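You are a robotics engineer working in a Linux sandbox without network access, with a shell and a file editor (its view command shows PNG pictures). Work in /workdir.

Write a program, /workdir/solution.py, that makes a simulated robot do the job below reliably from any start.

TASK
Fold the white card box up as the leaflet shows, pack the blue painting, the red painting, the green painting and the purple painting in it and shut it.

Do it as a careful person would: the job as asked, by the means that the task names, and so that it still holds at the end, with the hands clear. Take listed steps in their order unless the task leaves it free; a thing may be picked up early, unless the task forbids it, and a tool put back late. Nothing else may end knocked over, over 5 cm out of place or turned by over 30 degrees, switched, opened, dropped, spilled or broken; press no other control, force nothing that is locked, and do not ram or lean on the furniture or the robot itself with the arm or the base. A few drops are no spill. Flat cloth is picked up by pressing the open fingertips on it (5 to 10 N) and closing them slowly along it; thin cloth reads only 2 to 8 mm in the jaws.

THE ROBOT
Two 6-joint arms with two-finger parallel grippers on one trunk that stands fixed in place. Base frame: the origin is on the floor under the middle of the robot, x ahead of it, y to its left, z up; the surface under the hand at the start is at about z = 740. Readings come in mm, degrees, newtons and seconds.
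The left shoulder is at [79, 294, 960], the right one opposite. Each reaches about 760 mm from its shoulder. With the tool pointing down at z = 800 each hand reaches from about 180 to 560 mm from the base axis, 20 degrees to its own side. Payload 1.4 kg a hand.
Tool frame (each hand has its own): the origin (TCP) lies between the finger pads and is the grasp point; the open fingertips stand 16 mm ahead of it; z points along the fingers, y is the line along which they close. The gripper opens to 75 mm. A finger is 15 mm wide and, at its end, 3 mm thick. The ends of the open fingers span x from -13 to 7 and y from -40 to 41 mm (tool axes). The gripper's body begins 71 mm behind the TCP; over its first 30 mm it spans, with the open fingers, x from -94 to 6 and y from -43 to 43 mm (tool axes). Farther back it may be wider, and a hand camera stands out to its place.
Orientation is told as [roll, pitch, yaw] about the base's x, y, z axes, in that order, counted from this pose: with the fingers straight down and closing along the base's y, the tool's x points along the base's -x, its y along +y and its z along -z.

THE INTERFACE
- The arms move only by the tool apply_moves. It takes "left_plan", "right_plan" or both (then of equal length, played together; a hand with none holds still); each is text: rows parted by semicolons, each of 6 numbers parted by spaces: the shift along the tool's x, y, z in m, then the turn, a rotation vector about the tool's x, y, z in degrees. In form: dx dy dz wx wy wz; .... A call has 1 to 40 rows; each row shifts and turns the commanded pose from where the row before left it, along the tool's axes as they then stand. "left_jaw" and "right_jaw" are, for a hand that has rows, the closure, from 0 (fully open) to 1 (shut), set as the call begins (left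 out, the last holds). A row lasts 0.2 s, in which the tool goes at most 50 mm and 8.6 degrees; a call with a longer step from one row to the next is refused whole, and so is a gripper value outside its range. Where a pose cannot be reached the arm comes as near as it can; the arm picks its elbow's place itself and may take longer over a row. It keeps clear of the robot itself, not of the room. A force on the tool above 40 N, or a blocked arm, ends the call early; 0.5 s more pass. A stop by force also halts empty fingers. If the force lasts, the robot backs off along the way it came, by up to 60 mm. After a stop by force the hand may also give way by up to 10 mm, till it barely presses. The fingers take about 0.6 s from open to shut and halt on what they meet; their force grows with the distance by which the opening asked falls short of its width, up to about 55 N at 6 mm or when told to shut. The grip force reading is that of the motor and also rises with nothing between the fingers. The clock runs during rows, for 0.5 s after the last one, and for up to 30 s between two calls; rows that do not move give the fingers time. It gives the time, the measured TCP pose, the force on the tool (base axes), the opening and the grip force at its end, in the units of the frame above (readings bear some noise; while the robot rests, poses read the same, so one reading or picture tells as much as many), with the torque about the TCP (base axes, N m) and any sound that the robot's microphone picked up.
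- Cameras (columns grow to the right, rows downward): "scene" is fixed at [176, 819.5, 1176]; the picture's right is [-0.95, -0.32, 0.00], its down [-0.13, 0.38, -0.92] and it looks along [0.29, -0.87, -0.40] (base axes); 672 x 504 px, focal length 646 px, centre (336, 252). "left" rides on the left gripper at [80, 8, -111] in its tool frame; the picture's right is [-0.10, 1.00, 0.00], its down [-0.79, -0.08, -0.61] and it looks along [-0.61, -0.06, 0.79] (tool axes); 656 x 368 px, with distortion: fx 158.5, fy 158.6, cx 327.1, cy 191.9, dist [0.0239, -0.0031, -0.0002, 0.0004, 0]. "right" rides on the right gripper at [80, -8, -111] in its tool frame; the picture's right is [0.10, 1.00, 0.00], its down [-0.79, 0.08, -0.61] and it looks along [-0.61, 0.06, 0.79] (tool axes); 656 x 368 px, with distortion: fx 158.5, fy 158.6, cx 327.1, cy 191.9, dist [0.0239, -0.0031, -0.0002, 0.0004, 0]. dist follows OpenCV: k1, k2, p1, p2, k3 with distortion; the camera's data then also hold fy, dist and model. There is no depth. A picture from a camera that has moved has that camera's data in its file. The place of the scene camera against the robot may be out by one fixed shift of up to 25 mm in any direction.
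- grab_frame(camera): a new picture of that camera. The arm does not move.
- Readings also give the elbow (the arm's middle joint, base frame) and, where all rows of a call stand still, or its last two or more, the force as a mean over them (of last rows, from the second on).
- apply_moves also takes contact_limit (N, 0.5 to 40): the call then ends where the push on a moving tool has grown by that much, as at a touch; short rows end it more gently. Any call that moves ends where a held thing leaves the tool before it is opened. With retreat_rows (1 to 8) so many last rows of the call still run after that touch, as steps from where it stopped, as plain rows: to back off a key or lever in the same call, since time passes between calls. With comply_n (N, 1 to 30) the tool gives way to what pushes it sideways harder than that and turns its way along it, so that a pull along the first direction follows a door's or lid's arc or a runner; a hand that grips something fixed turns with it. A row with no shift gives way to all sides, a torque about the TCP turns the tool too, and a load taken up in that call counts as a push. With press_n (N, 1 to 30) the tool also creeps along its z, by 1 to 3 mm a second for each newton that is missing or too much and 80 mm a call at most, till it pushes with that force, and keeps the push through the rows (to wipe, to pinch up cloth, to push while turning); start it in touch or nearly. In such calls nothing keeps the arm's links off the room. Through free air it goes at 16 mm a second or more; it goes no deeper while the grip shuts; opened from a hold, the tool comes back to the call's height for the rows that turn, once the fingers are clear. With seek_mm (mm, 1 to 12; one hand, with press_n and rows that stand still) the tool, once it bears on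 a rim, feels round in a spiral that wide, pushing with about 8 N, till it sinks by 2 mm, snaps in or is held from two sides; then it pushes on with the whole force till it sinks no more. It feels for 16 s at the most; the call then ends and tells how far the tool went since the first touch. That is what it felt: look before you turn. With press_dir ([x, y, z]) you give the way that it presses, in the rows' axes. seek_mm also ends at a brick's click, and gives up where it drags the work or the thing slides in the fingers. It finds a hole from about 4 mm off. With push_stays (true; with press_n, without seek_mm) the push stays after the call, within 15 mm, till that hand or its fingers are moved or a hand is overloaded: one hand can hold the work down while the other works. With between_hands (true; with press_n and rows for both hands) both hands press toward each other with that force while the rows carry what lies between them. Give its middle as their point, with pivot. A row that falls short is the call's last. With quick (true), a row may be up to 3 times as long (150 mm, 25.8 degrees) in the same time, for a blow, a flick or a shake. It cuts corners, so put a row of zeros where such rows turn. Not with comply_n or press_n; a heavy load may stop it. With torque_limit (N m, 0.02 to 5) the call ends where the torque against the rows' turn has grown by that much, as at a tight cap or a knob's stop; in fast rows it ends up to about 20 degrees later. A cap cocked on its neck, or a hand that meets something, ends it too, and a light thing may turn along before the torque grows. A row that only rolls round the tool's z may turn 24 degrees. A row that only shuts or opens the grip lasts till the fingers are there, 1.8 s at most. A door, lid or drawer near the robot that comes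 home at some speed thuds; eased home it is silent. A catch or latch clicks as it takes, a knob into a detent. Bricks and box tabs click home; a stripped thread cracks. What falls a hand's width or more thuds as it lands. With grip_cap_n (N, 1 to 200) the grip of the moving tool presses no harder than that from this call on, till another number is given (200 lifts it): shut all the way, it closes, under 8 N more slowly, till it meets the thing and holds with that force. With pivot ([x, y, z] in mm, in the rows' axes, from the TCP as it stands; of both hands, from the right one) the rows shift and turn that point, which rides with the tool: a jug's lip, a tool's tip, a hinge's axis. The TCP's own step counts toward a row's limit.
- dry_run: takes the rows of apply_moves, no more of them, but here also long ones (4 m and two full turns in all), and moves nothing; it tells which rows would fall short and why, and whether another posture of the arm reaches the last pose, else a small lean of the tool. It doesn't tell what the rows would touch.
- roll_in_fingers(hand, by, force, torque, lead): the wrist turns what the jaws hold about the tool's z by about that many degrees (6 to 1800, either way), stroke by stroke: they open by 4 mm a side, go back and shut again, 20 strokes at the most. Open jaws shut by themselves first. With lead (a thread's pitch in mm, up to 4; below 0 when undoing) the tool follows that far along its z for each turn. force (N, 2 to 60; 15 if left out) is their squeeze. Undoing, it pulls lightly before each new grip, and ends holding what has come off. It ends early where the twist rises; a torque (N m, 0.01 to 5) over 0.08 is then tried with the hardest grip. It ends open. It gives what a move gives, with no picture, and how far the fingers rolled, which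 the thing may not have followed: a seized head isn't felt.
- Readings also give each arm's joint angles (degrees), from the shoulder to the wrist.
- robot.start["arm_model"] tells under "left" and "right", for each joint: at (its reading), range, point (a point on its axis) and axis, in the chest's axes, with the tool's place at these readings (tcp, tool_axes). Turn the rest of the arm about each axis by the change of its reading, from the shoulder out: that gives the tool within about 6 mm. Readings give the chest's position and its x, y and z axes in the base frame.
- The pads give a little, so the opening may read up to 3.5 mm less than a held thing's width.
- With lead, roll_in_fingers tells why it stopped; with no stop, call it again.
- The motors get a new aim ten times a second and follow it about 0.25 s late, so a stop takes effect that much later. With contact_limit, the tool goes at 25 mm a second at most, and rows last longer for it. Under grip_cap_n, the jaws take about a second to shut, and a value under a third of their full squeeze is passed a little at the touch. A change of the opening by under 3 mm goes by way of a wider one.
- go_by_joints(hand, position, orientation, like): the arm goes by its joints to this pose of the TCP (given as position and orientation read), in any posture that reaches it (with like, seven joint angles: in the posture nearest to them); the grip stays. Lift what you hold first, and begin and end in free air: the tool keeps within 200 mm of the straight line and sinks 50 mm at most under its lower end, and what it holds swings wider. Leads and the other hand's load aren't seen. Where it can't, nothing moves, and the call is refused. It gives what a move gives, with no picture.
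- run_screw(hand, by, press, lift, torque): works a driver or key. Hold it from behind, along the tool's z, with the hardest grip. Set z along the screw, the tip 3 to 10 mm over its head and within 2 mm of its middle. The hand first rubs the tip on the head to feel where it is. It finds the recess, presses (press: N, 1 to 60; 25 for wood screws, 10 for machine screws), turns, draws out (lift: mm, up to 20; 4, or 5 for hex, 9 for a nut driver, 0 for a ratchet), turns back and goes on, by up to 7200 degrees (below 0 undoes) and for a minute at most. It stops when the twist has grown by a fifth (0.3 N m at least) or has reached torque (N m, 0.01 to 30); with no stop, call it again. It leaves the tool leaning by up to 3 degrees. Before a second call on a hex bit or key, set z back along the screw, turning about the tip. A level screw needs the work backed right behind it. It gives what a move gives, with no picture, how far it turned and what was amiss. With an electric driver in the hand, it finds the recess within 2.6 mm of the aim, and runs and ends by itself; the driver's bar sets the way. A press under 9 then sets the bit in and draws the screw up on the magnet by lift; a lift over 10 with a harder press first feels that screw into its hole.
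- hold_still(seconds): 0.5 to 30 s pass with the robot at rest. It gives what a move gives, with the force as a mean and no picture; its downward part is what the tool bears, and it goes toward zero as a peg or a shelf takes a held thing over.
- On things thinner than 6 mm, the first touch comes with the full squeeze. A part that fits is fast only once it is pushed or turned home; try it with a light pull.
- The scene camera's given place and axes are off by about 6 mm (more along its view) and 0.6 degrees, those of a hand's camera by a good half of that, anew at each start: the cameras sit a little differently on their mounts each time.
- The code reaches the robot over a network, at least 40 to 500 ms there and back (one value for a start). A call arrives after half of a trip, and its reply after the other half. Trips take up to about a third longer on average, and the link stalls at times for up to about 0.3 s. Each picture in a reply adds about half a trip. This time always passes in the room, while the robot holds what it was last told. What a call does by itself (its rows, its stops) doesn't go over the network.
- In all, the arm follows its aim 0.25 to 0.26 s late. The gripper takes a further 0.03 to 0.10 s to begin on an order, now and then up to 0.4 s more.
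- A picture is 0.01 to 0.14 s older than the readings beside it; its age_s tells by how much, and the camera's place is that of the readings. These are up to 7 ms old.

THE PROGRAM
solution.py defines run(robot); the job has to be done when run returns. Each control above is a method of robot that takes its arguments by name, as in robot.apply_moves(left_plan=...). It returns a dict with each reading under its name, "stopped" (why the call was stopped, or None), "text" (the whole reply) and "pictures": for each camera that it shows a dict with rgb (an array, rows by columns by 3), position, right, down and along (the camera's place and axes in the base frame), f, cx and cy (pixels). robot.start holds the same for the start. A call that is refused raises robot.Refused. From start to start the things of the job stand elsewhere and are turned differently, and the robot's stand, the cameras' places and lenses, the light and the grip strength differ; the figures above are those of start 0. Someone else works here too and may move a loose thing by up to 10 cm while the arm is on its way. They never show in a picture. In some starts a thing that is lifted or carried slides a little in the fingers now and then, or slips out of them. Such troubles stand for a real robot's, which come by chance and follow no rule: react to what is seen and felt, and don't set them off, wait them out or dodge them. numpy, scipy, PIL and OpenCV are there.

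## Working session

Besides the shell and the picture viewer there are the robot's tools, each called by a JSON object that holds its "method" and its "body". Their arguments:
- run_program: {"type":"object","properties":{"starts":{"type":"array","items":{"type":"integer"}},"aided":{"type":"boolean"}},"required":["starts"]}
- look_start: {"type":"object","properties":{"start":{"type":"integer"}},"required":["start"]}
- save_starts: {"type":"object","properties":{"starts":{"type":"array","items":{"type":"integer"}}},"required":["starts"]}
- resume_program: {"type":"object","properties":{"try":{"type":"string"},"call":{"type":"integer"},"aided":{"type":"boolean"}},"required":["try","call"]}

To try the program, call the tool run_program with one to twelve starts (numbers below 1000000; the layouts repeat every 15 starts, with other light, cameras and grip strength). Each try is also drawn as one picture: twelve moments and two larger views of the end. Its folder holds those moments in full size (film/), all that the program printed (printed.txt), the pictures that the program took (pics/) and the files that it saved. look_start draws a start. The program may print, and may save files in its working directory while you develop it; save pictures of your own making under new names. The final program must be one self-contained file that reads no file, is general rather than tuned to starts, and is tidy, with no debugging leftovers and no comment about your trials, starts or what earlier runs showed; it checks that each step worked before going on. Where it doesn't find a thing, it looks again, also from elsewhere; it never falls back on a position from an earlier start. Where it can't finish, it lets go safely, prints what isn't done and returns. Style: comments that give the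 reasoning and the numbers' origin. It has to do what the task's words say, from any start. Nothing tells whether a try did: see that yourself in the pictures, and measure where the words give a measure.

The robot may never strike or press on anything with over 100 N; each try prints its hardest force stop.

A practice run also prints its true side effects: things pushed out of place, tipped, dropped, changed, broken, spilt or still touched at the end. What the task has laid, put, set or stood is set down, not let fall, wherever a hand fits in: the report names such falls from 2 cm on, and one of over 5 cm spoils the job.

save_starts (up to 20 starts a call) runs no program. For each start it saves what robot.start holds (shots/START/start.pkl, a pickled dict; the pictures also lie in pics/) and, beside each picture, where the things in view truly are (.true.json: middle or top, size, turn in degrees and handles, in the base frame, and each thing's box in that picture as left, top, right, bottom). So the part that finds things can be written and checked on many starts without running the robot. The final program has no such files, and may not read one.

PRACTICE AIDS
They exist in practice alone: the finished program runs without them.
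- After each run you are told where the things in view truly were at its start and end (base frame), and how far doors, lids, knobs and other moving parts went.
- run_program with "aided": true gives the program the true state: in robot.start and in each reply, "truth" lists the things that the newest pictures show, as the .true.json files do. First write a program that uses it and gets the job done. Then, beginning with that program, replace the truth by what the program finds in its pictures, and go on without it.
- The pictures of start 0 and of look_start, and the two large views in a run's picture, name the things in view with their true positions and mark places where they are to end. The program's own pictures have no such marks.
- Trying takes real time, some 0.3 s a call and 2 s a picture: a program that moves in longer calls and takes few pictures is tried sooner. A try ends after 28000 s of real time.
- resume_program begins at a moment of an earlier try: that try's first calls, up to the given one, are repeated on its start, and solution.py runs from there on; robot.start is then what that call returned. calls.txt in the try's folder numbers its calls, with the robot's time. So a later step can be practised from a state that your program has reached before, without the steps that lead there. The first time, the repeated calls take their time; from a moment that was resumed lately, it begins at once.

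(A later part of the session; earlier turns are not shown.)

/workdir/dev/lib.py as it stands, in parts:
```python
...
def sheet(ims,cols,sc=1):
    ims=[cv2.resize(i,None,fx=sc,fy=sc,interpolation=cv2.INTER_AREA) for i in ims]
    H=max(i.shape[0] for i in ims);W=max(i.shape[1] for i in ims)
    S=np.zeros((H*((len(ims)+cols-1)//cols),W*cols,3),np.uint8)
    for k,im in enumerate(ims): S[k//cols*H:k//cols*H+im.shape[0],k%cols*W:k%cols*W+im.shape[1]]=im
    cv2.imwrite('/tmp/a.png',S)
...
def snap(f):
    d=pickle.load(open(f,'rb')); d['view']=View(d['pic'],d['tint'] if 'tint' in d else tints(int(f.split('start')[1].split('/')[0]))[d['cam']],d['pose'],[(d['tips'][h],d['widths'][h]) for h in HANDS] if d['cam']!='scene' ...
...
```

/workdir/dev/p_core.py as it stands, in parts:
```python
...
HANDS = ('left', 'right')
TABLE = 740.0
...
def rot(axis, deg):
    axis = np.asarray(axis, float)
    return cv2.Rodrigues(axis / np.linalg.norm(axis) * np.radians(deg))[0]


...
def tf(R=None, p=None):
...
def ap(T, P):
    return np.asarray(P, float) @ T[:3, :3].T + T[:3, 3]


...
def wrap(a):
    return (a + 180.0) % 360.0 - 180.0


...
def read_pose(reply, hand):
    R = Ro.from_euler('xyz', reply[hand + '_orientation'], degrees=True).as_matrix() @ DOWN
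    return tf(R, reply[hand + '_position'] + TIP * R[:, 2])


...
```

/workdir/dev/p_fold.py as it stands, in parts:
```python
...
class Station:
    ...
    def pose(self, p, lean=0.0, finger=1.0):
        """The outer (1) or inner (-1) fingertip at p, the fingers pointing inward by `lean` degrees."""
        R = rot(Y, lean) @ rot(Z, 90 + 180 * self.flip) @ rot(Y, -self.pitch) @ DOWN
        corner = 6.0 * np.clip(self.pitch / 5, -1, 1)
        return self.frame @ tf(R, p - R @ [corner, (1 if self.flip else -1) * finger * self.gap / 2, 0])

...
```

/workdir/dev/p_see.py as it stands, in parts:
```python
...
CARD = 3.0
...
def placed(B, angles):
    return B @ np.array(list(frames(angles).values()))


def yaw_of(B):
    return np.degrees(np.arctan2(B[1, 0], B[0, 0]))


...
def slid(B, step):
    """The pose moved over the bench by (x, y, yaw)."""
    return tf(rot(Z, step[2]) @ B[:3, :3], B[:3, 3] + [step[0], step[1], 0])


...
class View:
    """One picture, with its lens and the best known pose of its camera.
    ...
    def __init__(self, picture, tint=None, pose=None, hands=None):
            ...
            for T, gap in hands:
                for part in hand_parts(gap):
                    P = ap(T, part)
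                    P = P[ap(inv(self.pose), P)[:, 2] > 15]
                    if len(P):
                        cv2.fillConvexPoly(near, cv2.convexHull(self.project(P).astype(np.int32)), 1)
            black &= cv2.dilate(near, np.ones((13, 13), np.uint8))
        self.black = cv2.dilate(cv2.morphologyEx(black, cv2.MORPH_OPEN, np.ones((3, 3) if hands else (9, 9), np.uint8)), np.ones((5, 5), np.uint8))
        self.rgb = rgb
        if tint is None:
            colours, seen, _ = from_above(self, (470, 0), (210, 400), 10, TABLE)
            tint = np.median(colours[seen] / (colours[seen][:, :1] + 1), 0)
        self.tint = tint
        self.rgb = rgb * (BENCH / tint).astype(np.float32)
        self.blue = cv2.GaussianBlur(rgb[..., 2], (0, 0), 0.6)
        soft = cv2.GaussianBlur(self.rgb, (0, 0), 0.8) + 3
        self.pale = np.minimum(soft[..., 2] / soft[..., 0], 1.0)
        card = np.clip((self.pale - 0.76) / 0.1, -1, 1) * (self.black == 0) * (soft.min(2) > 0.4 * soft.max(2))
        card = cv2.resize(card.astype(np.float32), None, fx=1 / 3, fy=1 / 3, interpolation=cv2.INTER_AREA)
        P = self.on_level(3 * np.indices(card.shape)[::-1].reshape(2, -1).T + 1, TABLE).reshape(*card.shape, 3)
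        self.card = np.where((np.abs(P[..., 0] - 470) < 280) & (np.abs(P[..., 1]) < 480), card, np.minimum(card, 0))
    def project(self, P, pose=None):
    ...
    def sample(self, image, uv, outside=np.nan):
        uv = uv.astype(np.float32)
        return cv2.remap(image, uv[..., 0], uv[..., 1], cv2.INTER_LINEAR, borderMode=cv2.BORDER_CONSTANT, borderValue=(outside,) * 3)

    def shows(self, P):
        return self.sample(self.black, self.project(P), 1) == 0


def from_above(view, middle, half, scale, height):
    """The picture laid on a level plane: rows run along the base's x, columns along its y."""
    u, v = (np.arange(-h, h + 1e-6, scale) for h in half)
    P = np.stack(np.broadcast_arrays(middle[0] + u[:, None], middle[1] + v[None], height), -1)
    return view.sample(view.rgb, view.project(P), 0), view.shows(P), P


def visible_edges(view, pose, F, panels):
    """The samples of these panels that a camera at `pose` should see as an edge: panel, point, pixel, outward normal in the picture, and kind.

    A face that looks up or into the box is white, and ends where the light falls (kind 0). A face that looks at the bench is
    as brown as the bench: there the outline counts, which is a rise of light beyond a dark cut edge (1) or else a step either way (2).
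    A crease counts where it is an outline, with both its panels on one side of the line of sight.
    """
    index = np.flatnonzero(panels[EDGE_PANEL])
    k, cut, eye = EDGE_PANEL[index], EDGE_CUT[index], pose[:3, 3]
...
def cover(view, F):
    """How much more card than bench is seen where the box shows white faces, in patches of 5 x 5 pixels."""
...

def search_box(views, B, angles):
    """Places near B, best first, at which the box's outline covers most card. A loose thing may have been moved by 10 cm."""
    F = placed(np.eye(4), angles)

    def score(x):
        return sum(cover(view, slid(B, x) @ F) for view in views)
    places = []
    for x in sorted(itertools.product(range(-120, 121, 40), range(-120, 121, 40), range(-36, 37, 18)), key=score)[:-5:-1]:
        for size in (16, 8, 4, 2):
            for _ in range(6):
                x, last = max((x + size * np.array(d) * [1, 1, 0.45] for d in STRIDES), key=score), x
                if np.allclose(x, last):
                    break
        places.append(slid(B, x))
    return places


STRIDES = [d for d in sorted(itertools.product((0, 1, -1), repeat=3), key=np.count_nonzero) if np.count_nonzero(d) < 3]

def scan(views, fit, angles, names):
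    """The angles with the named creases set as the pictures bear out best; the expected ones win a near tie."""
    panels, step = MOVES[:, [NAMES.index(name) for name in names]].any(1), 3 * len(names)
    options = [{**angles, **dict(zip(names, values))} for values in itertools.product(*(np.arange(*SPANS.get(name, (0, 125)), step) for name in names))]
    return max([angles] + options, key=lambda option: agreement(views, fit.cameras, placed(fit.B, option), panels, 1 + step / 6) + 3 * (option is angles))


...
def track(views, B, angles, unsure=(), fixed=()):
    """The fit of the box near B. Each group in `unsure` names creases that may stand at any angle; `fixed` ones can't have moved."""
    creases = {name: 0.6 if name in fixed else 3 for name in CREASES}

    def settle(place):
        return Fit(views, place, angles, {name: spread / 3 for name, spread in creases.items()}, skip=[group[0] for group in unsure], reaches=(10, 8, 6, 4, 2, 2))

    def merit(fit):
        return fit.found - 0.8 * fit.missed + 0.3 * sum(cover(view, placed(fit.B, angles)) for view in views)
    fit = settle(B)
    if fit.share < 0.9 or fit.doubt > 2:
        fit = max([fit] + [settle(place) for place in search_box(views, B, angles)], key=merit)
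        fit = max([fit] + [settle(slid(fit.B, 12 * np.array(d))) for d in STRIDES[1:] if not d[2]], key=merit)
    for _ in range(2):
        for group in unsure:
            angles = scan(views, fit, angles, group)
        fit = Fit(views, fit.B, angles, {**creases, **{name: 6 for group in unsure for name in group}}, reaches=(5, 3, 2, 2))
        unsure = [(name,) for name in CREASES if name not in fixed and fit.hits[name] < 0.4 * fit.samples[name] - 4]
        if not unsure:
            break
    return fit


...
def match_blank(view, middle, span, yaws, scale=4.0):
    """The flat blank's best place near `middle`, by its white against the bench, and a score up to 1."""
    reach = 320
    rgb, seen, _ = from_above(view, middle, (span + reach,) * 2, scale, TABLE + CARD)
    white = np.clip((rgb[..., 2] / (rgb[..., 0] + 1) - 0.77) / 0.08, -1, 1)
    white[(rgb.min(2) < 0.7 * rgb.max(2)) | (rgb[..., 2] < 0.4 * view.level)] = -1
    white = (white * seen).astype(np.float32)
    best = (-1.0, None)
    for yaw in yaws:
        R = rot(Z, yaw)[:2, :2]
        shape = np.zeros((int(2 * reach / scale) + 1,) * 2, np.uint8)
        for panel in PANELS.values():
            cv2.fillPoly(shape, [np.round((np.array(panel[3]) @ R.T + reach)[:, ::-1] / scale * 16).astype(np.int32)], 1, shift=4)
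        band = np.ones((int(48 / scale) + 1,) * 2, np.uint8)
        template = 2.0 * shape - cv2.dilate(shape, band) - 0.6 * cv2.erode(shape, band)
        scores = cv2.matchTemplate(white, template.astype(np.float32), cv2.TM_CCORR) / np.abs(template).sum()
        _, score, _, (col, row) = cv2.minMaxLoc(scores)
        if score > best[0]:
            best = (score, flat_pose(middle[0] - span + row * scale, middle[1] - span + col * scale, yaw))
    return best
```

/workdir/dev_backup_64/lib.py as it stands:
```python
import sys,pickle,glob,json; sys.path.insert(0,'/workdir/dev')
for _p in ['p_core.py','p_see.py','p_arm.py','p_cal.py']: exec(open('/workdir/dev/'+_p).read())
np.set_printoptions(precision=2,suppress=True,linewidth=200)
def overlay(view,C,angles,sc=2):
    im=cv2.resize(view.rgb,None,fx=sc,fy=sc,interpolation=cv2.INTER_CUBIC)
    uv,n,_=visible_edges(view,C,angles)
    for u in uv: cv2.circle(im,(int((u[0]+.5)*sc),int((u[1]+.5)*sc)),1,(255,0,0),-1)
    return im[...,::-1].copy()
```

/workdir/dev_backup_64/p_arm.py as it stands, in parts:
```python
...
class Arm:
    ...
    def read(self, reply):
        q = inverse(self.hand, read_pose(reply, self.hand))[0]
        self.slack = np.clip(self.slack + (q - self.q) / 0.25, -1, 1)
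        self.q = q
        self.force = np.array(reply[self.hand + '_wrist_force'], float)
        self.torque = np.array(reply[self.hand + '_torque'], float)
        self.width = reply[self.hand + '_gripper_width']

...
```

```bash
cd /workdir/dev; cat lib.py mock.py t_track.py lg.sh snaps.py sheet.py
```

```text
import sys,pickle,glob,json,time,os; sys.path.insert(0,'/workdir/dev')
for _p in ['p_core.py','p_see.py','p_arm.py','p_cal.py']+['p_paint.py']*os.path.exists('/workdir/dev/p_paint.py'): exec(compile(open('/workdir/dev/'+_p).read(),_p,'exec'))
np.set_printoptions(precision=1,suppress=True,linewidth=200)
ALL=np.ones(len(NAMES),bool)
def overlay(view,B,angles,pose=None,sc=2):
    im=cv2.resize(np.clip(view.rgb,0,255).astype(np.uint8),None,fx=sc,fy=sc,interpolation=cv2.INTER_CUBIC)
    k,P,uv,n,kind=visible_edges(view,view.pose if pose is None else pose,placed(B,angles),ALL)
    if len(k):
        e=edge_steps(view,uv,n,kind,1)[1].max(1)
        for u,v,c in zip(uv,e,kind): cv2.circle(im,(int((u[0]+.5)*sc),int((u[1]+.5)*sc)),2,[(0,200,0),(0,255,255),(0,80,255)][c] if v>0.07 else (255,0,0),-1)
    return im[...,::-1].copy()
def sheet(ims,cols,sc=1):
    ims=[cv2.resize(i,None,fx=sc,fy=sc,interpolation=cv2.INTER_AREA) for i in ims]
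    H=max(i.shape[0] for i in ims);W=max(i.shape[1] for i in ims)
    S=np.zeros((H*((len(ims)+cols-1)//cols),W*cols,3),np.uint8)
    for k,im in enumerate(ims): S[k//cols*H:k//cols*H+im.shape[0],k%cols*W:k%cols*W+im.shape[1]]=im
    cv2.imwrite('/tmp/a.png',S)
_T={}
def tints(start):
    if start not in _T: _T[start]={c:View(p).tint for c,p in pickle.load(open('/workdir/shots/%d/start.pkl'%start,'rb'))['pictures'].items()}
    return _T[start]
def snap(f):
    d=pickle.load(open(f,'rb')); d['view']=View(d['pic'],d['tint'] if 'tint' in d else tints(int(f.split('start')[1].split('/')[0]))[d['cam']],d['pose'],[(d['tips'][h],d['widths'][h]) for h in HANDS] if d['cam']!='scene' else None); d['n']=int(f.split('snap_')[1][:-4]); return d
def groups(run):
    out=[];last=-9
    for f in sorted(glob.glob('/workdir/runs/%03d_*/snap_*.pkl'%run),key=lambda f:int(f.split('snap_')[1][:-4])):
        n=int(f.split('snap_')[1][:-4])
        if n!=last+1: out.append([])
        out[-1].append(f); last=n
    return out
# offline: runs solution.py against a robot that lands exactly on its aim; prints warnings only
import os,sys,pickle,gc,numpy as np
os.makedirs('/tmp/mock',exist_ok=True); os.chdir('/tmp/mock')
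G={'__name__':'sol'}; exec(compile(open('/workdir/solution.py').read(),'solution.py','exec'),G)
class M:
    Refused=RuntimeError
    start=pickle.load(open('/workdir/shots/%s/start.pkl'%(sys.argv[1] if len(sys.argv)>1 else 13),'rb'))
    w={'left':75,'right':75}
    def rep(s):
        rig=G['DEV']['job'].rig; r={'time_s':0,'text':'','stopped':None,'pictures':s.start['pictures']}
        for h in G['HANDS']:
            T=G['forward'](h,rig[h].aim)[0]
            r[h+'_position']=T[:3,3]-G['TIP']*T[:3,2]; r[h+'_orientation']=G['Ro'].from_matrix(T[:3,:3]@G['DOWN']).as_euler('xyz',degrees=True)
            r[h+'_wrist_force']=-rig[h].push[:3]; r[h+'_torque']=[0,0,0]; r[h+'_gripper_width']=s.w[h]; r[h+'_finger_force']=0
        return r
    def apply_moves(s,**k):
        for h in s.w:
            if h+'_jaw' in k: s.w[h]=75*(1-k[h+'_jaw'])
        return s.rep()
    def grab_frame(s,camera): return s.rep()
    def hold_still(s,seconds): return s.rep()
    def go_by_joints(s,**k): return s.rep()
G['DEV']['mock']=True
try: G['run'](M())
finally:
    L=open('log.txt').read().split('\n'); print(len(L),'lines'); last=''
    for k,v in G['DEV'].get('min',{}).items(): print('%-14s hands %3.0f table %3.0f trunk %3.0f joints %3.0f reach %3.0f'%(k,*v))
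from lib import *
rng=np.random.default_rng(int(os.environ.get('SEED',0))); ims=[]
for run in (54,55,57,60,64):
  for g in groups(run):
    D=[snap(f) for f in g]; H=[d for d in D if d['cam']!='scene']
    if not H or D[0]['tag'] in ('','park','pack'): continue
    d=D[-1]; ang={n:d['ang'].get(n,0) for n in CREASES}; b=d['truth']['white card box']
    fixed=['front','top','inner','earL','earR','sideL','sideR'] if ang['front']>85 else []
    for rep in range(3):
        B=slid(d['B'],rng.uniform(-1,1,3)*([75,75,15] if rep==0 else [10,10,4])); a=dict(ang)
        free=[n for n in CREASES if n not in fixed and n not in ('top','inner')]
        n=free[rng.integers(len(free))]; a[n]=rng.uniform(0,100) if n not in ('lid','back') else a[n]+rng.uniform(-15,15); t=time.time()
        F=track([h['view'] for h in H],B,a,[(n,)],fixed); t=time.time()-t
        e=F.B[:2,3]-b['centre'][:2]-[-1.3,2.8]; ey=wrap(yaw_of(F.B)-b['yaw']-.5)
        bad=[m for m in CREASES if abs(F.angles[m]-ang[m])>5]
        if bad or abs(e).max()>2.2 or abs(ey)>1.2: print(run,D[0]['n'],d['tag'],len(H),n,'%.1fs'%t,'hits %d %.2f doubt %.1f'%(F.found,F.share,F.doubt),e,'%.1f'%ey,' '.join('%s %.0f>%.0f true %.0f (%.0f,%d/%d)'%(m,a[m],F.angles[m],ang[m],F.spread[m],F.hits[m],F.samples[m]) for m in bad))
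#!/bin/bash
# lg.sh [from-call] [to-call] : tail of the newest log
f=$(ls -d /workdir/runs/* | tail -1); [ -n "$RUN" ] && f=$(ls -d /workdir/runs/$RUN* | tail -1)
awk -v a=${1:-0} -v b=${2:-99999} '/^#/{n=substr($1,2)+0} n>=a&&n<=b' $f/log.txt | grep -v '^survey' | sed 's/\[0 0 0\] F/ F/' | cut -c1-${W:-190}; tail -5 $f/printed.txt
import sys,glob,pickle,cv2,numpy as np
# snaps.py cols scale RUN:call ...
cols=int(sys.argv[1]); sc=float(sys.argv[2]); ims=[]
for a in sys.argv[3:]:
    r,c=a.split(':'); f=[f for d in sorted(glob.glob('/workdir/runs/%03d_*'%int(r))) for f in glob.glob(d+'/snap_%03d.pkl'%int(c))][0]
    d=pickle.load(open(f,'rb')); im=np.ascontiguousarray(d['pic']['rgb'][...,::-1]); im=cv2.resize(im,None,fx=sc,fy=sc,interpolation=cv2.INTER_AREA if sc<1 else cv2.INTER_CUBIC)
    cv2.putText(im,a+' '+d['tag'],(5,18),0,0.6,(0,255,255),2); ims.append(im)
H=max(i.shape[0] for i in ims);W=max(i.shape[1] for i in ims)
S=np.zeros((H*((len(ims)+cols-1)//cols),W*cols,3),np.uint8)
for k,im in enumerate(ims): S[k//cols*H:k//cols*H+im.shape[0],k%cols*W:k%cols*W+im.shape[1]]=im
cv2.imwrite('/tmp/a.png',S)
import sys,glob,cv2,numpy as np
# sheet.py run cols scale file-patterns...
run=glob.glob('/workdir/runs/%03d_*'%int(sys.argv[1]))[0]; cols=int(sys.argv[2]); sc=float(sys.argv[3])
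fs=[]
for p in sys.argv[4:]: fs+=sorted(glob.glob(run+'/pics/'+p+'.png'))
ims=[]
for f in fs:
    im=cv2.imread(f); im=cv2.resize(im,None,fx=sc,fy=sc,interpolation=cv2.INTER_CUBIC if sc>1 else cv2.INTER_AREA); cv2.putText(im,f.split('/')[-1][:-4],(5,18),0,0.6,(0,255,255),2); ims.append(im)
H=max(i.shape[0] for i in ims);W=max(i.shape[1] for i in ims)
S=np.zeros((H*((len(ims)+cols-1)//cols),W*cols,3),np.uint8)
for k,im in enumerate(ims): S[k//cols*H:k//cols*H+im.shape[0],k%cols*W:k%cols*W+im.shape[1]]=im
cv2.imwrite('/tmp/a.png',S); print(len(fs),S.shape)
```

```bash
cd /workdir/dev; cat > t_p.py <<'E'
from lib import *
rows=[]; H={c:[] for c in ('blue','green','red','purple')}
for st in range(30):
    S=pickle.load(open('/workdir/shots/%d/start.pkl'%st,'rb'))
    for cam,p in S['pictures'].items():
        if cam=='scene': continue
        v=View(p); T=json.load(open(glob.glob('/workdir/shots/%d/pics/*%s.true.json'%(st,cam))[0]))
        T=T if isinstance(T,list) else T.get('things',T)
        for t in T:
            if 'painting' in t['name']:
                c=t['name'].split()[0]
                rgb,seen,P=from_above(v,t['centre'],(60,60),1.5,756)
                if seen.mean()>0.9: H[c].append(rgb)
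ims=[]
for c in H:
    print(c,len(H[c])); ims+=[np.clip(x,0,255).astype(np.uint8)[...,::-1] for x in (H[c]+[H[c][0]*0]*14)[:14]]
sheet(ims,14,1.2)
E
python3 t_p.py; ls ../shots/0/pics; head -c 900 ../shots/0/pics/*left.true.json
```

```text
blue 46
green 36
red 49
purple 37
000_left.json
000_left.png
000_left.true.json
000_right.json
000_right.png
000_right.true.json
000_scene.json
000_scene.png
000_scene.true.json
{"time_s": 0.0, "things": [{"name": "white card box", "centre": [398.0, 3.0, 741.0], "size": [183.0, 138.0, 3.0], "yaw": -119.0, "tilt": 0, "foot_top_z": [740.0, 743.0], "box": [195, 118, 293, 198]}, {"name": "blue painting", "centre": [256.0, 295.0, 748.0], "size": [70.0, 50.0, 16.0], "yaw": 66.0, "tilt": 0, "foot_top_z": [740.0, 756.0], "box": [353, 24, 412, 83]}, {"name": "white card box inside", "top": [400.0, 2.0, 743.0], "size": [156.0, 101.0], "yaw": -119.0}, {"name": "red painting", "centre": [271.0, -252.0, 748.0], "size": [70.0, 50.0, 16.0], "yaw": 109.0, "tilt": 0, "foot_top_z": [740.0, 756.0], "box": [46, 99, 109, 146]}, {"name": "green painting", "centre": [384.0, 279.0, 748.0], "size": [70.0, 50.0, 16.0], "yaw": -129.0, "tilt": 0, "foot_top_z": [740.0, 756.0], "box": [348, 120, 392, 160]}, {"name": "purple painting", "centre": [421.0, -230.0, 748.0], "size": [70.0, 50.0, 16
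```

View /tmp/a.png

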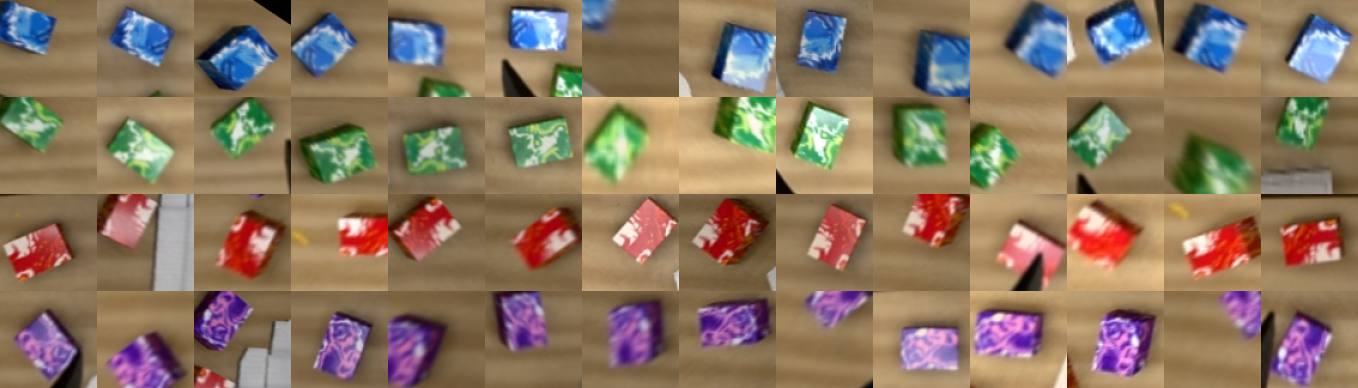

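```bash
cd /workdir/dev; python3 - <<'E'
s=open('p_see.py').read()
old=s[s.index("def search_box("):s.index("def scan(")]
new='''STRIDES = [np.array(d) for d in sorted(itertools.product((0, 1, -1), repeat=3), key=np.count_nonzero) if np.count_nonzero(d) < 3]


def climb(score, x, sizes, turn):
    """Hill climbing over (x, y, yaw) in ever shorter strides; `turn` degrees count as one millimetre."""
    for size in sizes:
        for _ in range(6):
            x, last = max((x + size * d * [1, 1, turn] for d in STRIDES), key=score), x
            if np.allclose(x, last):
                break
    return x


def search_box(views, B, angles):
    """Places near B at which the box's outline covers most card. A loose thing may have been moved by 10 cm."""
    F = placed(np.eye(4), angles)

    def score(x):
        return sum(cover(view, slid(B, x) @ F) for view in views)
    grid = itertools.product(range(-120, 121, 40), range(-120, 121, 40), range(-36, 37, 18))
    return [slid(B, climb(score, x, (16, 8, 4, 2), 0.45)) for x in sorted(grid, key=score)[-4:]]


'''
s=s.replace(old,new).replace("12 * np.array(d)","12 * d")
open('p_see.py','w').write(s)
E
cat > p_paint.py <<'E'


PAINTING = np.array([70.0, 50.0, 16.0])
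CORNERS = np.array(list(itertools.product((-0.5, 0.5), (-0.5, 0.5), (0, 1)))) * PAINTING
HUES = {'blue': (195, 245), 'red': (-14, 14), 'green': (68, 165), 'purple': (255, 335)}


def find_painting(view, colour, foot=TABLE, middle=(450, 0), half=(290, 480)):
    """The pose of a painting that lies at this height, and the share of it that is in view; None if none of it is.

    Its marbling is of its hue and of white, never as brown as the bench, so its outline is laid over as much of those as it can cover.
    """
    hue, saturation, value = cv2.split(cv2.cvtColor(cv2.GaussianBlur(view.rgb, (0, 0), 0.7), cv2.COLOR_RGB2HSV))
    low, high = HUES[colour]
    own = ((hue - low) % 360 < high - low) & (saturation > 0.26) & (value > 0.2 * view.level)
    brown = (np.abs(hue - 36) < 16) & (saturation > 0.26)
    worth = np.where(own, 1, np.where(view.black > 0, 0, np.where(brown, -1, 0.1))).astype(np.float32)
    P = level_grid(middle, half, 4, foot + PAINTING[2])
    dense = cv2.blur(view.sample(own.astype(np.float32), view.project(P), 0), (13, 13))
    dense[np.linalg.norm(P - view.pose[:3, 3], axis=2) > 2.6 * (view.pose[2, 3] - foot)] = 0
    if dense.max() < 0.25:
        return None
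    place = tf(None, P.reshape(-1, 3)[dense.argmax()] - PAINTING[2] * Z)

    def outline(x):
        uv = view.project(ap(slid(place, x), CORNERS))
        return cv2.convexHull(uv.astype(np.float32))[:, 0]

    def covered(x, image):
        hull = outline(x)
        corner, size = np.floor(hull.min(0)).astype(int), np.ceil(np.ptp(hull, axis=0)).astype(int) + 2
        mask = cv2.fillConvexPoly(np.zeros(size[::-1], np.uint8), np.round((hull - corner) * 16).astype(np.int32), 255, cv2.LINE_AA, 4)
        patch = cv2.warpAffine(image, np.c_[np.eye(2), -corner], tuple(size), flags=cv2.INTER_NEAREST)
        return float((patch * mask).sum()) / 255

    def score(x):
        return covered(x, worth) - 0.25 * covered(x, seen)
    seen = (own | (view.black == 0)).astype(np.float32)
    x = max((climb(score, np.array([0.0, 0, yaw]), (8, 4), 2) for yaw in (0, 60, 120)), key=score)
    x = climb(score, x, (2, 1), 2)
    area = cv2.contourArea(outline(x))
    return slid(place, x), covered(x, seen) / area, covered(x, own.astype(np.float32)) / area, covered(x, brown.astype(np.float32)) / area
E
python3 - <<'E'
s=open('/workdir/dev/p_see.py').read()
old=s[s.index("def from_above("):s.index("def visible_edges(")]
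new='''def level_grid(middle, half, scale, height):
    """Points on a level plane: rows run along the base's x, columns along its y."""
    u, v = (np.arange(-h, h + 1e-6, scale) for h in half)
    return np.stack(np.broadcast_arrays(middle[0] + u[:, None], middle[1] + v[None], height), -1)


'''
s=s.replace(old,new)
s=s.replace('''            colours, seen, _ = from_above(self, (470, 0), (210, 400), 10, TABLE)
            tint = np.median(colours[seen] / (colours[seen][:, :1] + 1), 0)
''','''            P = level_grid((470, 0), (210, 400), 10, TABLE)
            colours = self.sample(rgb, self.project(P), 0)[self.shows(P)]
            tint = np.median(colours / (colours[:, :1] + 1), 0)
''').replace("        self.rgb = rgb\n        if tint","        if tint")
s=s.replace('''    rgb, seen, _ = from_above(view, middle, (span + reach,) * 2, scale, TABLE + CARD)
''','''    P = level_grid(middle, (span + reach,) * 2, scale, TABLE + CARD)
    rgb, seen = view.sample(view.rgb, view.project(P), 0), view.shows(P)
''')
open('/workdir/dev/p_see.py','w').write(s)
E
cat > t_p.py <<'E'
from lib import *
n=0
for run in (54,59,61,64):
  for f in sorted(glob.glob('/workdir/runs/%03d_*/snap_*.pkl'%run)):
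    d=snap(f)
    if d['cam']=='scene' or d['tag'] not in ('park','pack','carryR','carryW'): continue
    for c in HUES:
        t=d['truth'][c+' painting']; t0=time.time(); r=find_painting(d['view'],c,t['foot_top_z'][0]); t0=time.time()-t0
        if r: print(run,d['n'],d['tag'],d['cam'],c,'%.2fs'%t0,r[0][:2,3]-t['centre'][:2]-[-1.3,2.8],'%.1f'%(wrap(2*(yaw_of(r[0])-t['yaw']))/2),'seen %.2f own %.2f brown %.2f'%r[1:],'dist %.0f'%np.linalg.norm(r[0][:3,3]-d['view'].pose[:3,3]))
E
python3 t_p.py
```

```text
54 33 park left blue 0.13s [-0.7  0.2] 0.0 seen 1.01 own 0.83 brown 0.02 dist 196
54 33 park left green 0.11s [3.3 5.2] -1.0 seen 0.86 own 0.72 brown 0.00 dist 334
54 44 park left green 0.12s [-0.7  1.2] 1.0 seen 1.05 own 0.79 brown 0.01 dist 202
54 44 park left purple 0.14s [ 2.3 15.2] 2.0 seen 0.71 own 0.67 brown 0.00 dist 563
54 56 park right red 0.12s [7.3 2.2] -1.0 seen 1.05 own 0.77 brown 0.09 dist 206
54 67 park right purple 0.11s [2.3 1.2] 0.0 seen 1.05 own 0.92 brown 0.02 dist 198
54 159 carryR right red 0.16s [ -0.7 -14.8] 33.0 seen 0.69 own 0.45 brown 0.11 dist 386
54 159 carryR right purple 0.16s [ 5.3 -0.8] 2.0 seen 1.06 own 0.87 brown 0.03 dist 398
61 484 pack left blue 0.13s [-1.7  0.2] 0.0 seen 1.05 own 0.88 brown 0.02 dist 197
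61 484 pack left green 0.10s [-0.7  2.2] 0.0 seen 1.08 own 0.82 brown 0.01 dist 264
61 499 pack right blue 0.17s [1.3 3.2] 1.0 seen 1.08 own 0.88 brown 0.00 dist 519
61 499 pack right red 0.12s [ 9.3 -1.8] 1.0 seen 1.05 own 0.76 brown 0.09 dist 208
61 499 pack right purple 0.10s [ 8.3 -0.8] 0.0 seen 1.08 own 0.86 brown 0.02 dist 272
61 511 pack left green 0.12s [-2.7  1.2] 0.0 seen 1.05 own 0.80 brown 0.01 dist 197
61 526 pack right red 0.17s [-4.7 65.2] 89.0 seen 0.22 own 0.11 brown 0.00 dist 480
61 526 pack right purple 0.11s [ 5.3 -0.8] 0.0 seen 1.05 own 0.91 brown 0.02 dist 207
64 485 pack left blue 0.12s [-0.7  0.2] 0.0 seen 1.05 own 0.89 brown 0.02 dist 198
64 485 pack left green 0.13s [-0.7  2.2] 0.0 seen 1.08 own 0.83 brown 0.02 dist 264
64 499 pack right blue 0.18s [ 3.3 -0.8] 1.0 seen 1.07 own 0.87 brown 0.00 dist 511
64 499 pack right red 0.20s [10.3 -1.8] -1.0 seen 1.06 own 0.77 brown 0.09 dist 209
64 499 pack right purple 0.11s [ 8.3 -0.8] 0.0 seen 1.08 own 0.85 brown 0.02 dist 271
64 514 pack left green 0.11s [-2.7  1.2] 0.0 seen 1.05 own 0.81 brown 0.01 dist 195
64 529 pack right red 0.24s [ 7.3 60.2] -1.0 seen 0.40 own 0.17 brown 0.00 dist 480
64 529 pack right purple 0.12s [5.3 0.2] 0.0 seen 1.05 own 0.91 brown 0.01 dist 205
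```

```bash
cd /workdir/dev; cat > t_dbg.py <<'E'
from lib import *
ims=[]
for run,n,c in ((54,56,'red'),(61,499,'red'),(61,526,'purple'),(54,33,'blue')):
    d=snap(glob.glob('/workdir/runs/%03d_*/snap_%03d.pkl'%(run,n))[0]); v=d['view']; t=d['truth'][c+' painting']
    r=find_painting(v,c); im=cv2.resize(np.clip(v.rgb,0,255).astype(np.uint8),None,fx=3,fy=3,interpolation=cv2.INTER_CUBIC)
    T=tf(rot(Z,t['yaw']),[t['centre'][0]-1.3,t['centre'][1]+2.8,TABLE]); print(t)
    for P,col in ((r[0],(0,255,255)),(T,(255,255,0))):
        for u in v.project(ap(P,CORNERS)): cv2.circle(im,tuple(((u+.5)*3).astype(int)),3,col,-1)
    u=(v.project(r[0][:3,3])*3).astype(int); ims.append(im[max(0,u[1]-170):u[1]+170,u[0]-170:u[0]+170,::-1].copy())
sheet(ims,4)
E
python3 t_dbg.py
```

```text
{'name': 'red painting', 'centre': [397.0, -276.0, 748.0], 'size': [70.0, 50.0, 16.0], 'yaw': 41.0, 'tilt': 0, 'foot_top_z': [740.0, 756.0]}
{'name': 'red painting', 'centre': [327.0, -411.0, 748.0], 'size': [70.0, 50.0, 16.0], 'yaw': -1.0, 'tilt': 0, 'foot_top_z': [740.0, 756.0]}
{'name': 'purple painting', 'centre': [434.0, -410.0, 748.0], 'size': [70.0, 50.0, 16.0], 'yaw': 180.0, 'tilt': 0, 'foot_top_z': [740.0, 756.0]}
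{'name': 'blue painting', 'centre': [413.0, 195.0, 748.0], 'size': [70.0, 50.0, 16.0], 'yaw': -118.0, 'tilt': 0, 'foot_top_z': [740.0, 756.0]}
```

View /tmp/a.png

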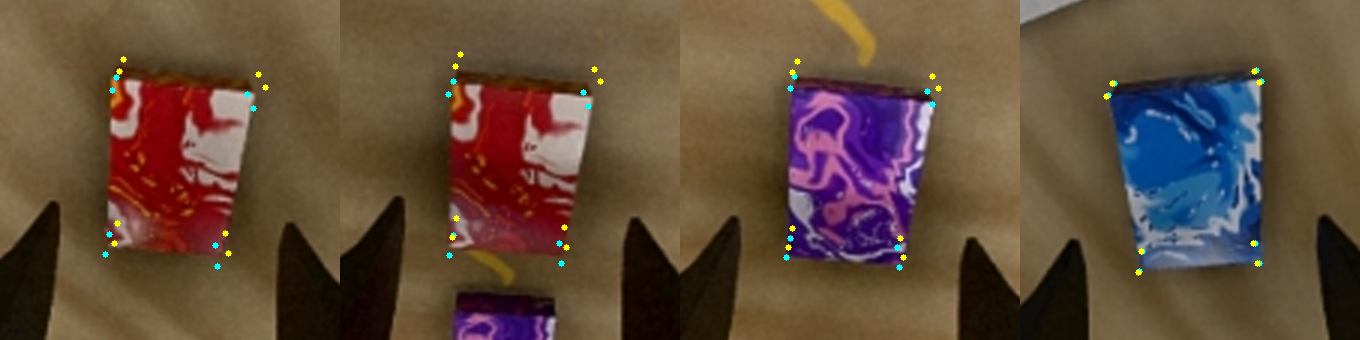

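```bash
cd /workdir/dev; cat > p_paint.py <<'E'


PAINTING = np.array([70.0, 50.0, 16.0])
CORNERS = np.array(list(itertools.product((-0.5, 0.5), (-0.5, 0.5), (0, 1)))) * PAINTING
HUES = {'blue': (195, 245), 'red': (-14, 14), 'green': (68, 165), 'purple': (255, 335)}


def find_painting(view, colour, foot=TABLE, middle=(450, 0), half=(290, 480)):
    """How well a painting that lies at this height is seen (0 to 1), and its pose.

    Its marbling is of its hue and of white, never as brown as the bench, so its outline is laid over as much of those as it can cover.
    """
    hue, saturation, value = cv2.split(cv2.cvtColor(cv2.GaussianBlur(view.rgb, (0, 0), 0.7), cv2.COLOR_RGB2HSV))
    low, high = HUES[colour]
    own = (((hue - low) % 360 < high - low) & (saturation > 0.22) & (value > 0.2 * view.level)).astype(np.float32)
    brown = (np.abs(hue - 36) < 16) & (saturation > 0.26) & (saturation < 0.65)
    worth = np.where(own, 0.75, np.where(view.black, 0, np.where(brown, -1.25, -0.15))).astype(np.float32)
    P = level_grid(middle, half, 4, foot + PAINTING[2])
    dense = cv2.blur(view.sample(own, view.project(P), 0), (13, 13))
    dense[np.linalg.norm(P - view.pose[:3, 3], axis=2) > 2.6 * (view.pose[2, 3] - foot)] = 0
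    if dense.max() < 0.2:
        return 0.0, None
    place = tf(None, P.reshape(-1, 3)[dense.argmax()] - PAINTING[2] * Z)

    def covered(x, image=worth):
        hull = cv2.convexHull(view.project(ap(slid(place, x), CORNERS)).astype(np.float32))[:, 0]
        corner, size = np.floor(hull.min(0)).astype(int), np.ceil(np.ptp(hull, axis=0)).astype(int) + 2
        mask = cv2.fillConvexPoly(np.zeros(size[::-1], np.uint8), np.round((hull - corner) * 16).astype(np.int32), 255, cv2.LINE_AA, 4) / 255
        total = (cv2.warpAffine(image, np.c_[np.eye(2), -corner], tuple(size), flags=cv2.INTER_NEAREST) * mask).sum()
        return total if image is worth else total / mask.sum()
    x = max((climb(covered, np.array([0.0, 0, yaw]), (8, 4), 2) for yaw in (0, 60, 120)), key=covered)
    x = climb(covered, x, (2, 1), 2)
    return covered(x, own - brown), slid(place, x)
E
cat > t_p.py <<'E'
from lib import *
out=[]
for st in range(30):
    S=pickle.load(open('/workdir/shots/%d/start.pkl'%st,'rb'))
    T={t['name']:t for f in glob.glob('/workdir/shots/%d/pics/*.true.json'%st) for t in json.load(open(f))['things']}
    for cam in HANDS:
        v=View(S['pictures'][cam],None,None,[(read_pose(S,h),75) for h in HANDS])
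        for c in HUES:
            q,P=find_painting(v,c); t=T.get(c+' painting')
            if t is None: print('no truth',st,c); continue
            if P is not None:
                e=np.linalg.norm(P[:2,3]-t['centre'][:2]); ey=wrap(2*(yaw_of(P)-t['yaw']))/2; d=np.linalg.norm(P[:3,3]-v.pose[:3,3]); out.append((q,e,ey,d))
                if q>0.2 and (e>0.2*d or (q>0.5 and abs(ey)>14)): print(st,cam,c,'q %.2f e %.0f ey %.0f d %.0f'%(q,e,ey,d),P[:2,3])
out=np.array(out); print(len(out),np.histogram(out[:,0],np.arange(-.1,1.01,.1))[0])
E
python3 t_p.py
```

```text
3 left purple q 0.53 e 47 ey -84 d 546 [558. -79.]
14 left green q 0.46 e 755 ey 6 d 802 [ 773. -338.]
15 right blue q 0.58 e 48 ey -86 d 561 [213. 273.]
229 [ 1  1  2  4  8 18 45 53 51 36  7]
```

```bash
cd /workdir/dev; python3 - <<'E'
import cv2,numpy as np,json,glob
a=[cv2.imread('/workdir/shots/14/pics/000_%s.png'%c) for c in ('left','right')]
cv2.imwrite('/tmp/a.png',np.hstack(a))
for st in range(15):
    T={t['name']:t for f in glob.glob('/workdir/shots/%d/pics/*.true.json'%st) for t in json.load(open(f))['things']}
    print(st,' '.join('%s(%d,%d,%d)'%(k.replace('white card ','').replace(' painting',''),*t['centre'][:2],t.get('yaw',0)) for k,t in T.items() if 'centre' in t and not k.startswith('white card box ')))
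E
```

```text
0 box(398,3,-119) blue(256,295,66) red(271,-252,109) green(384,279,-129) purple(421,-230,-145)
1 box(468,44,-95) blue(317,265,61) red(397,-142,-30) green(434,270,126) purple(292,-118,140) yellow divider(539,-525,-90) red divider(497,-525,-90) blue divider(455,-525,-90) divider rack(456,-525,-90)
2 box(390,-61,-87) blue(284,289,-51) red(556,-216,-18) green(424,185,-72) purple(401,-311,-20)
3 box(447,105,-101) blue(394,340,-95) red(424,-153,87) green(486,383,168) purple(565,-125,-82)
4 box(458,53,-105) blue(628,266,165) red(329,-209,-53) green(352,265,101) purple(478,-201,9) yellow divider(539,-525,-90) red divider(497,-525,-90) blue divider(455,-525,-90) divider rack(456,-525,-90)
5 box(501,82,108) blue(330,240,169) red(273,-139,142) green(559,318,19) purple(463,-183,-85)
6 box(467,-80,-57) blue(434,198,174) red(338,-288,157) green(305,204,-74) purple(558,-308,132)
7 box(393,11,-110) blue(491,309,-37) red(422,-237,59) green(634,142,-37) purple(321,-185,87)
8 box(465,70,-79) blue(616,289,116) red(475,-248,107) green(414,404,158) purple(424,-136,-13)
9 box(470,-21,-124) blue(395,325,-26) red(350,-296,-84) green(451,218,0) purple(579,-347,-142)
10 box(409,-18,-79) blue(331,164,169) red(345,-243,-155) green(403,275,-48) purple(489,-228,155)
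11 box(419,59,-93) blue(480,423,13) red(381,-156,-24) green(660,245,160) purple(558,-181,65) yellow divider(373,-525,-90) red divider(415,-525,-90) blue divider(455,-525,-90)
12 box(409,-47,-87) blue(384,156,-102) red(397,-256,-43) green(569,176,149) purple(515,-259,-26)
13 box(405,-11,-105) blue(413,195,-118) red(397,-276,41) green(638,208,61) purple(588,-276,140)
14 box(401,11,-97) blue(395,281,-84) red(284,-218,-170) green(282,236,124) purple(444,-189,-126)
```

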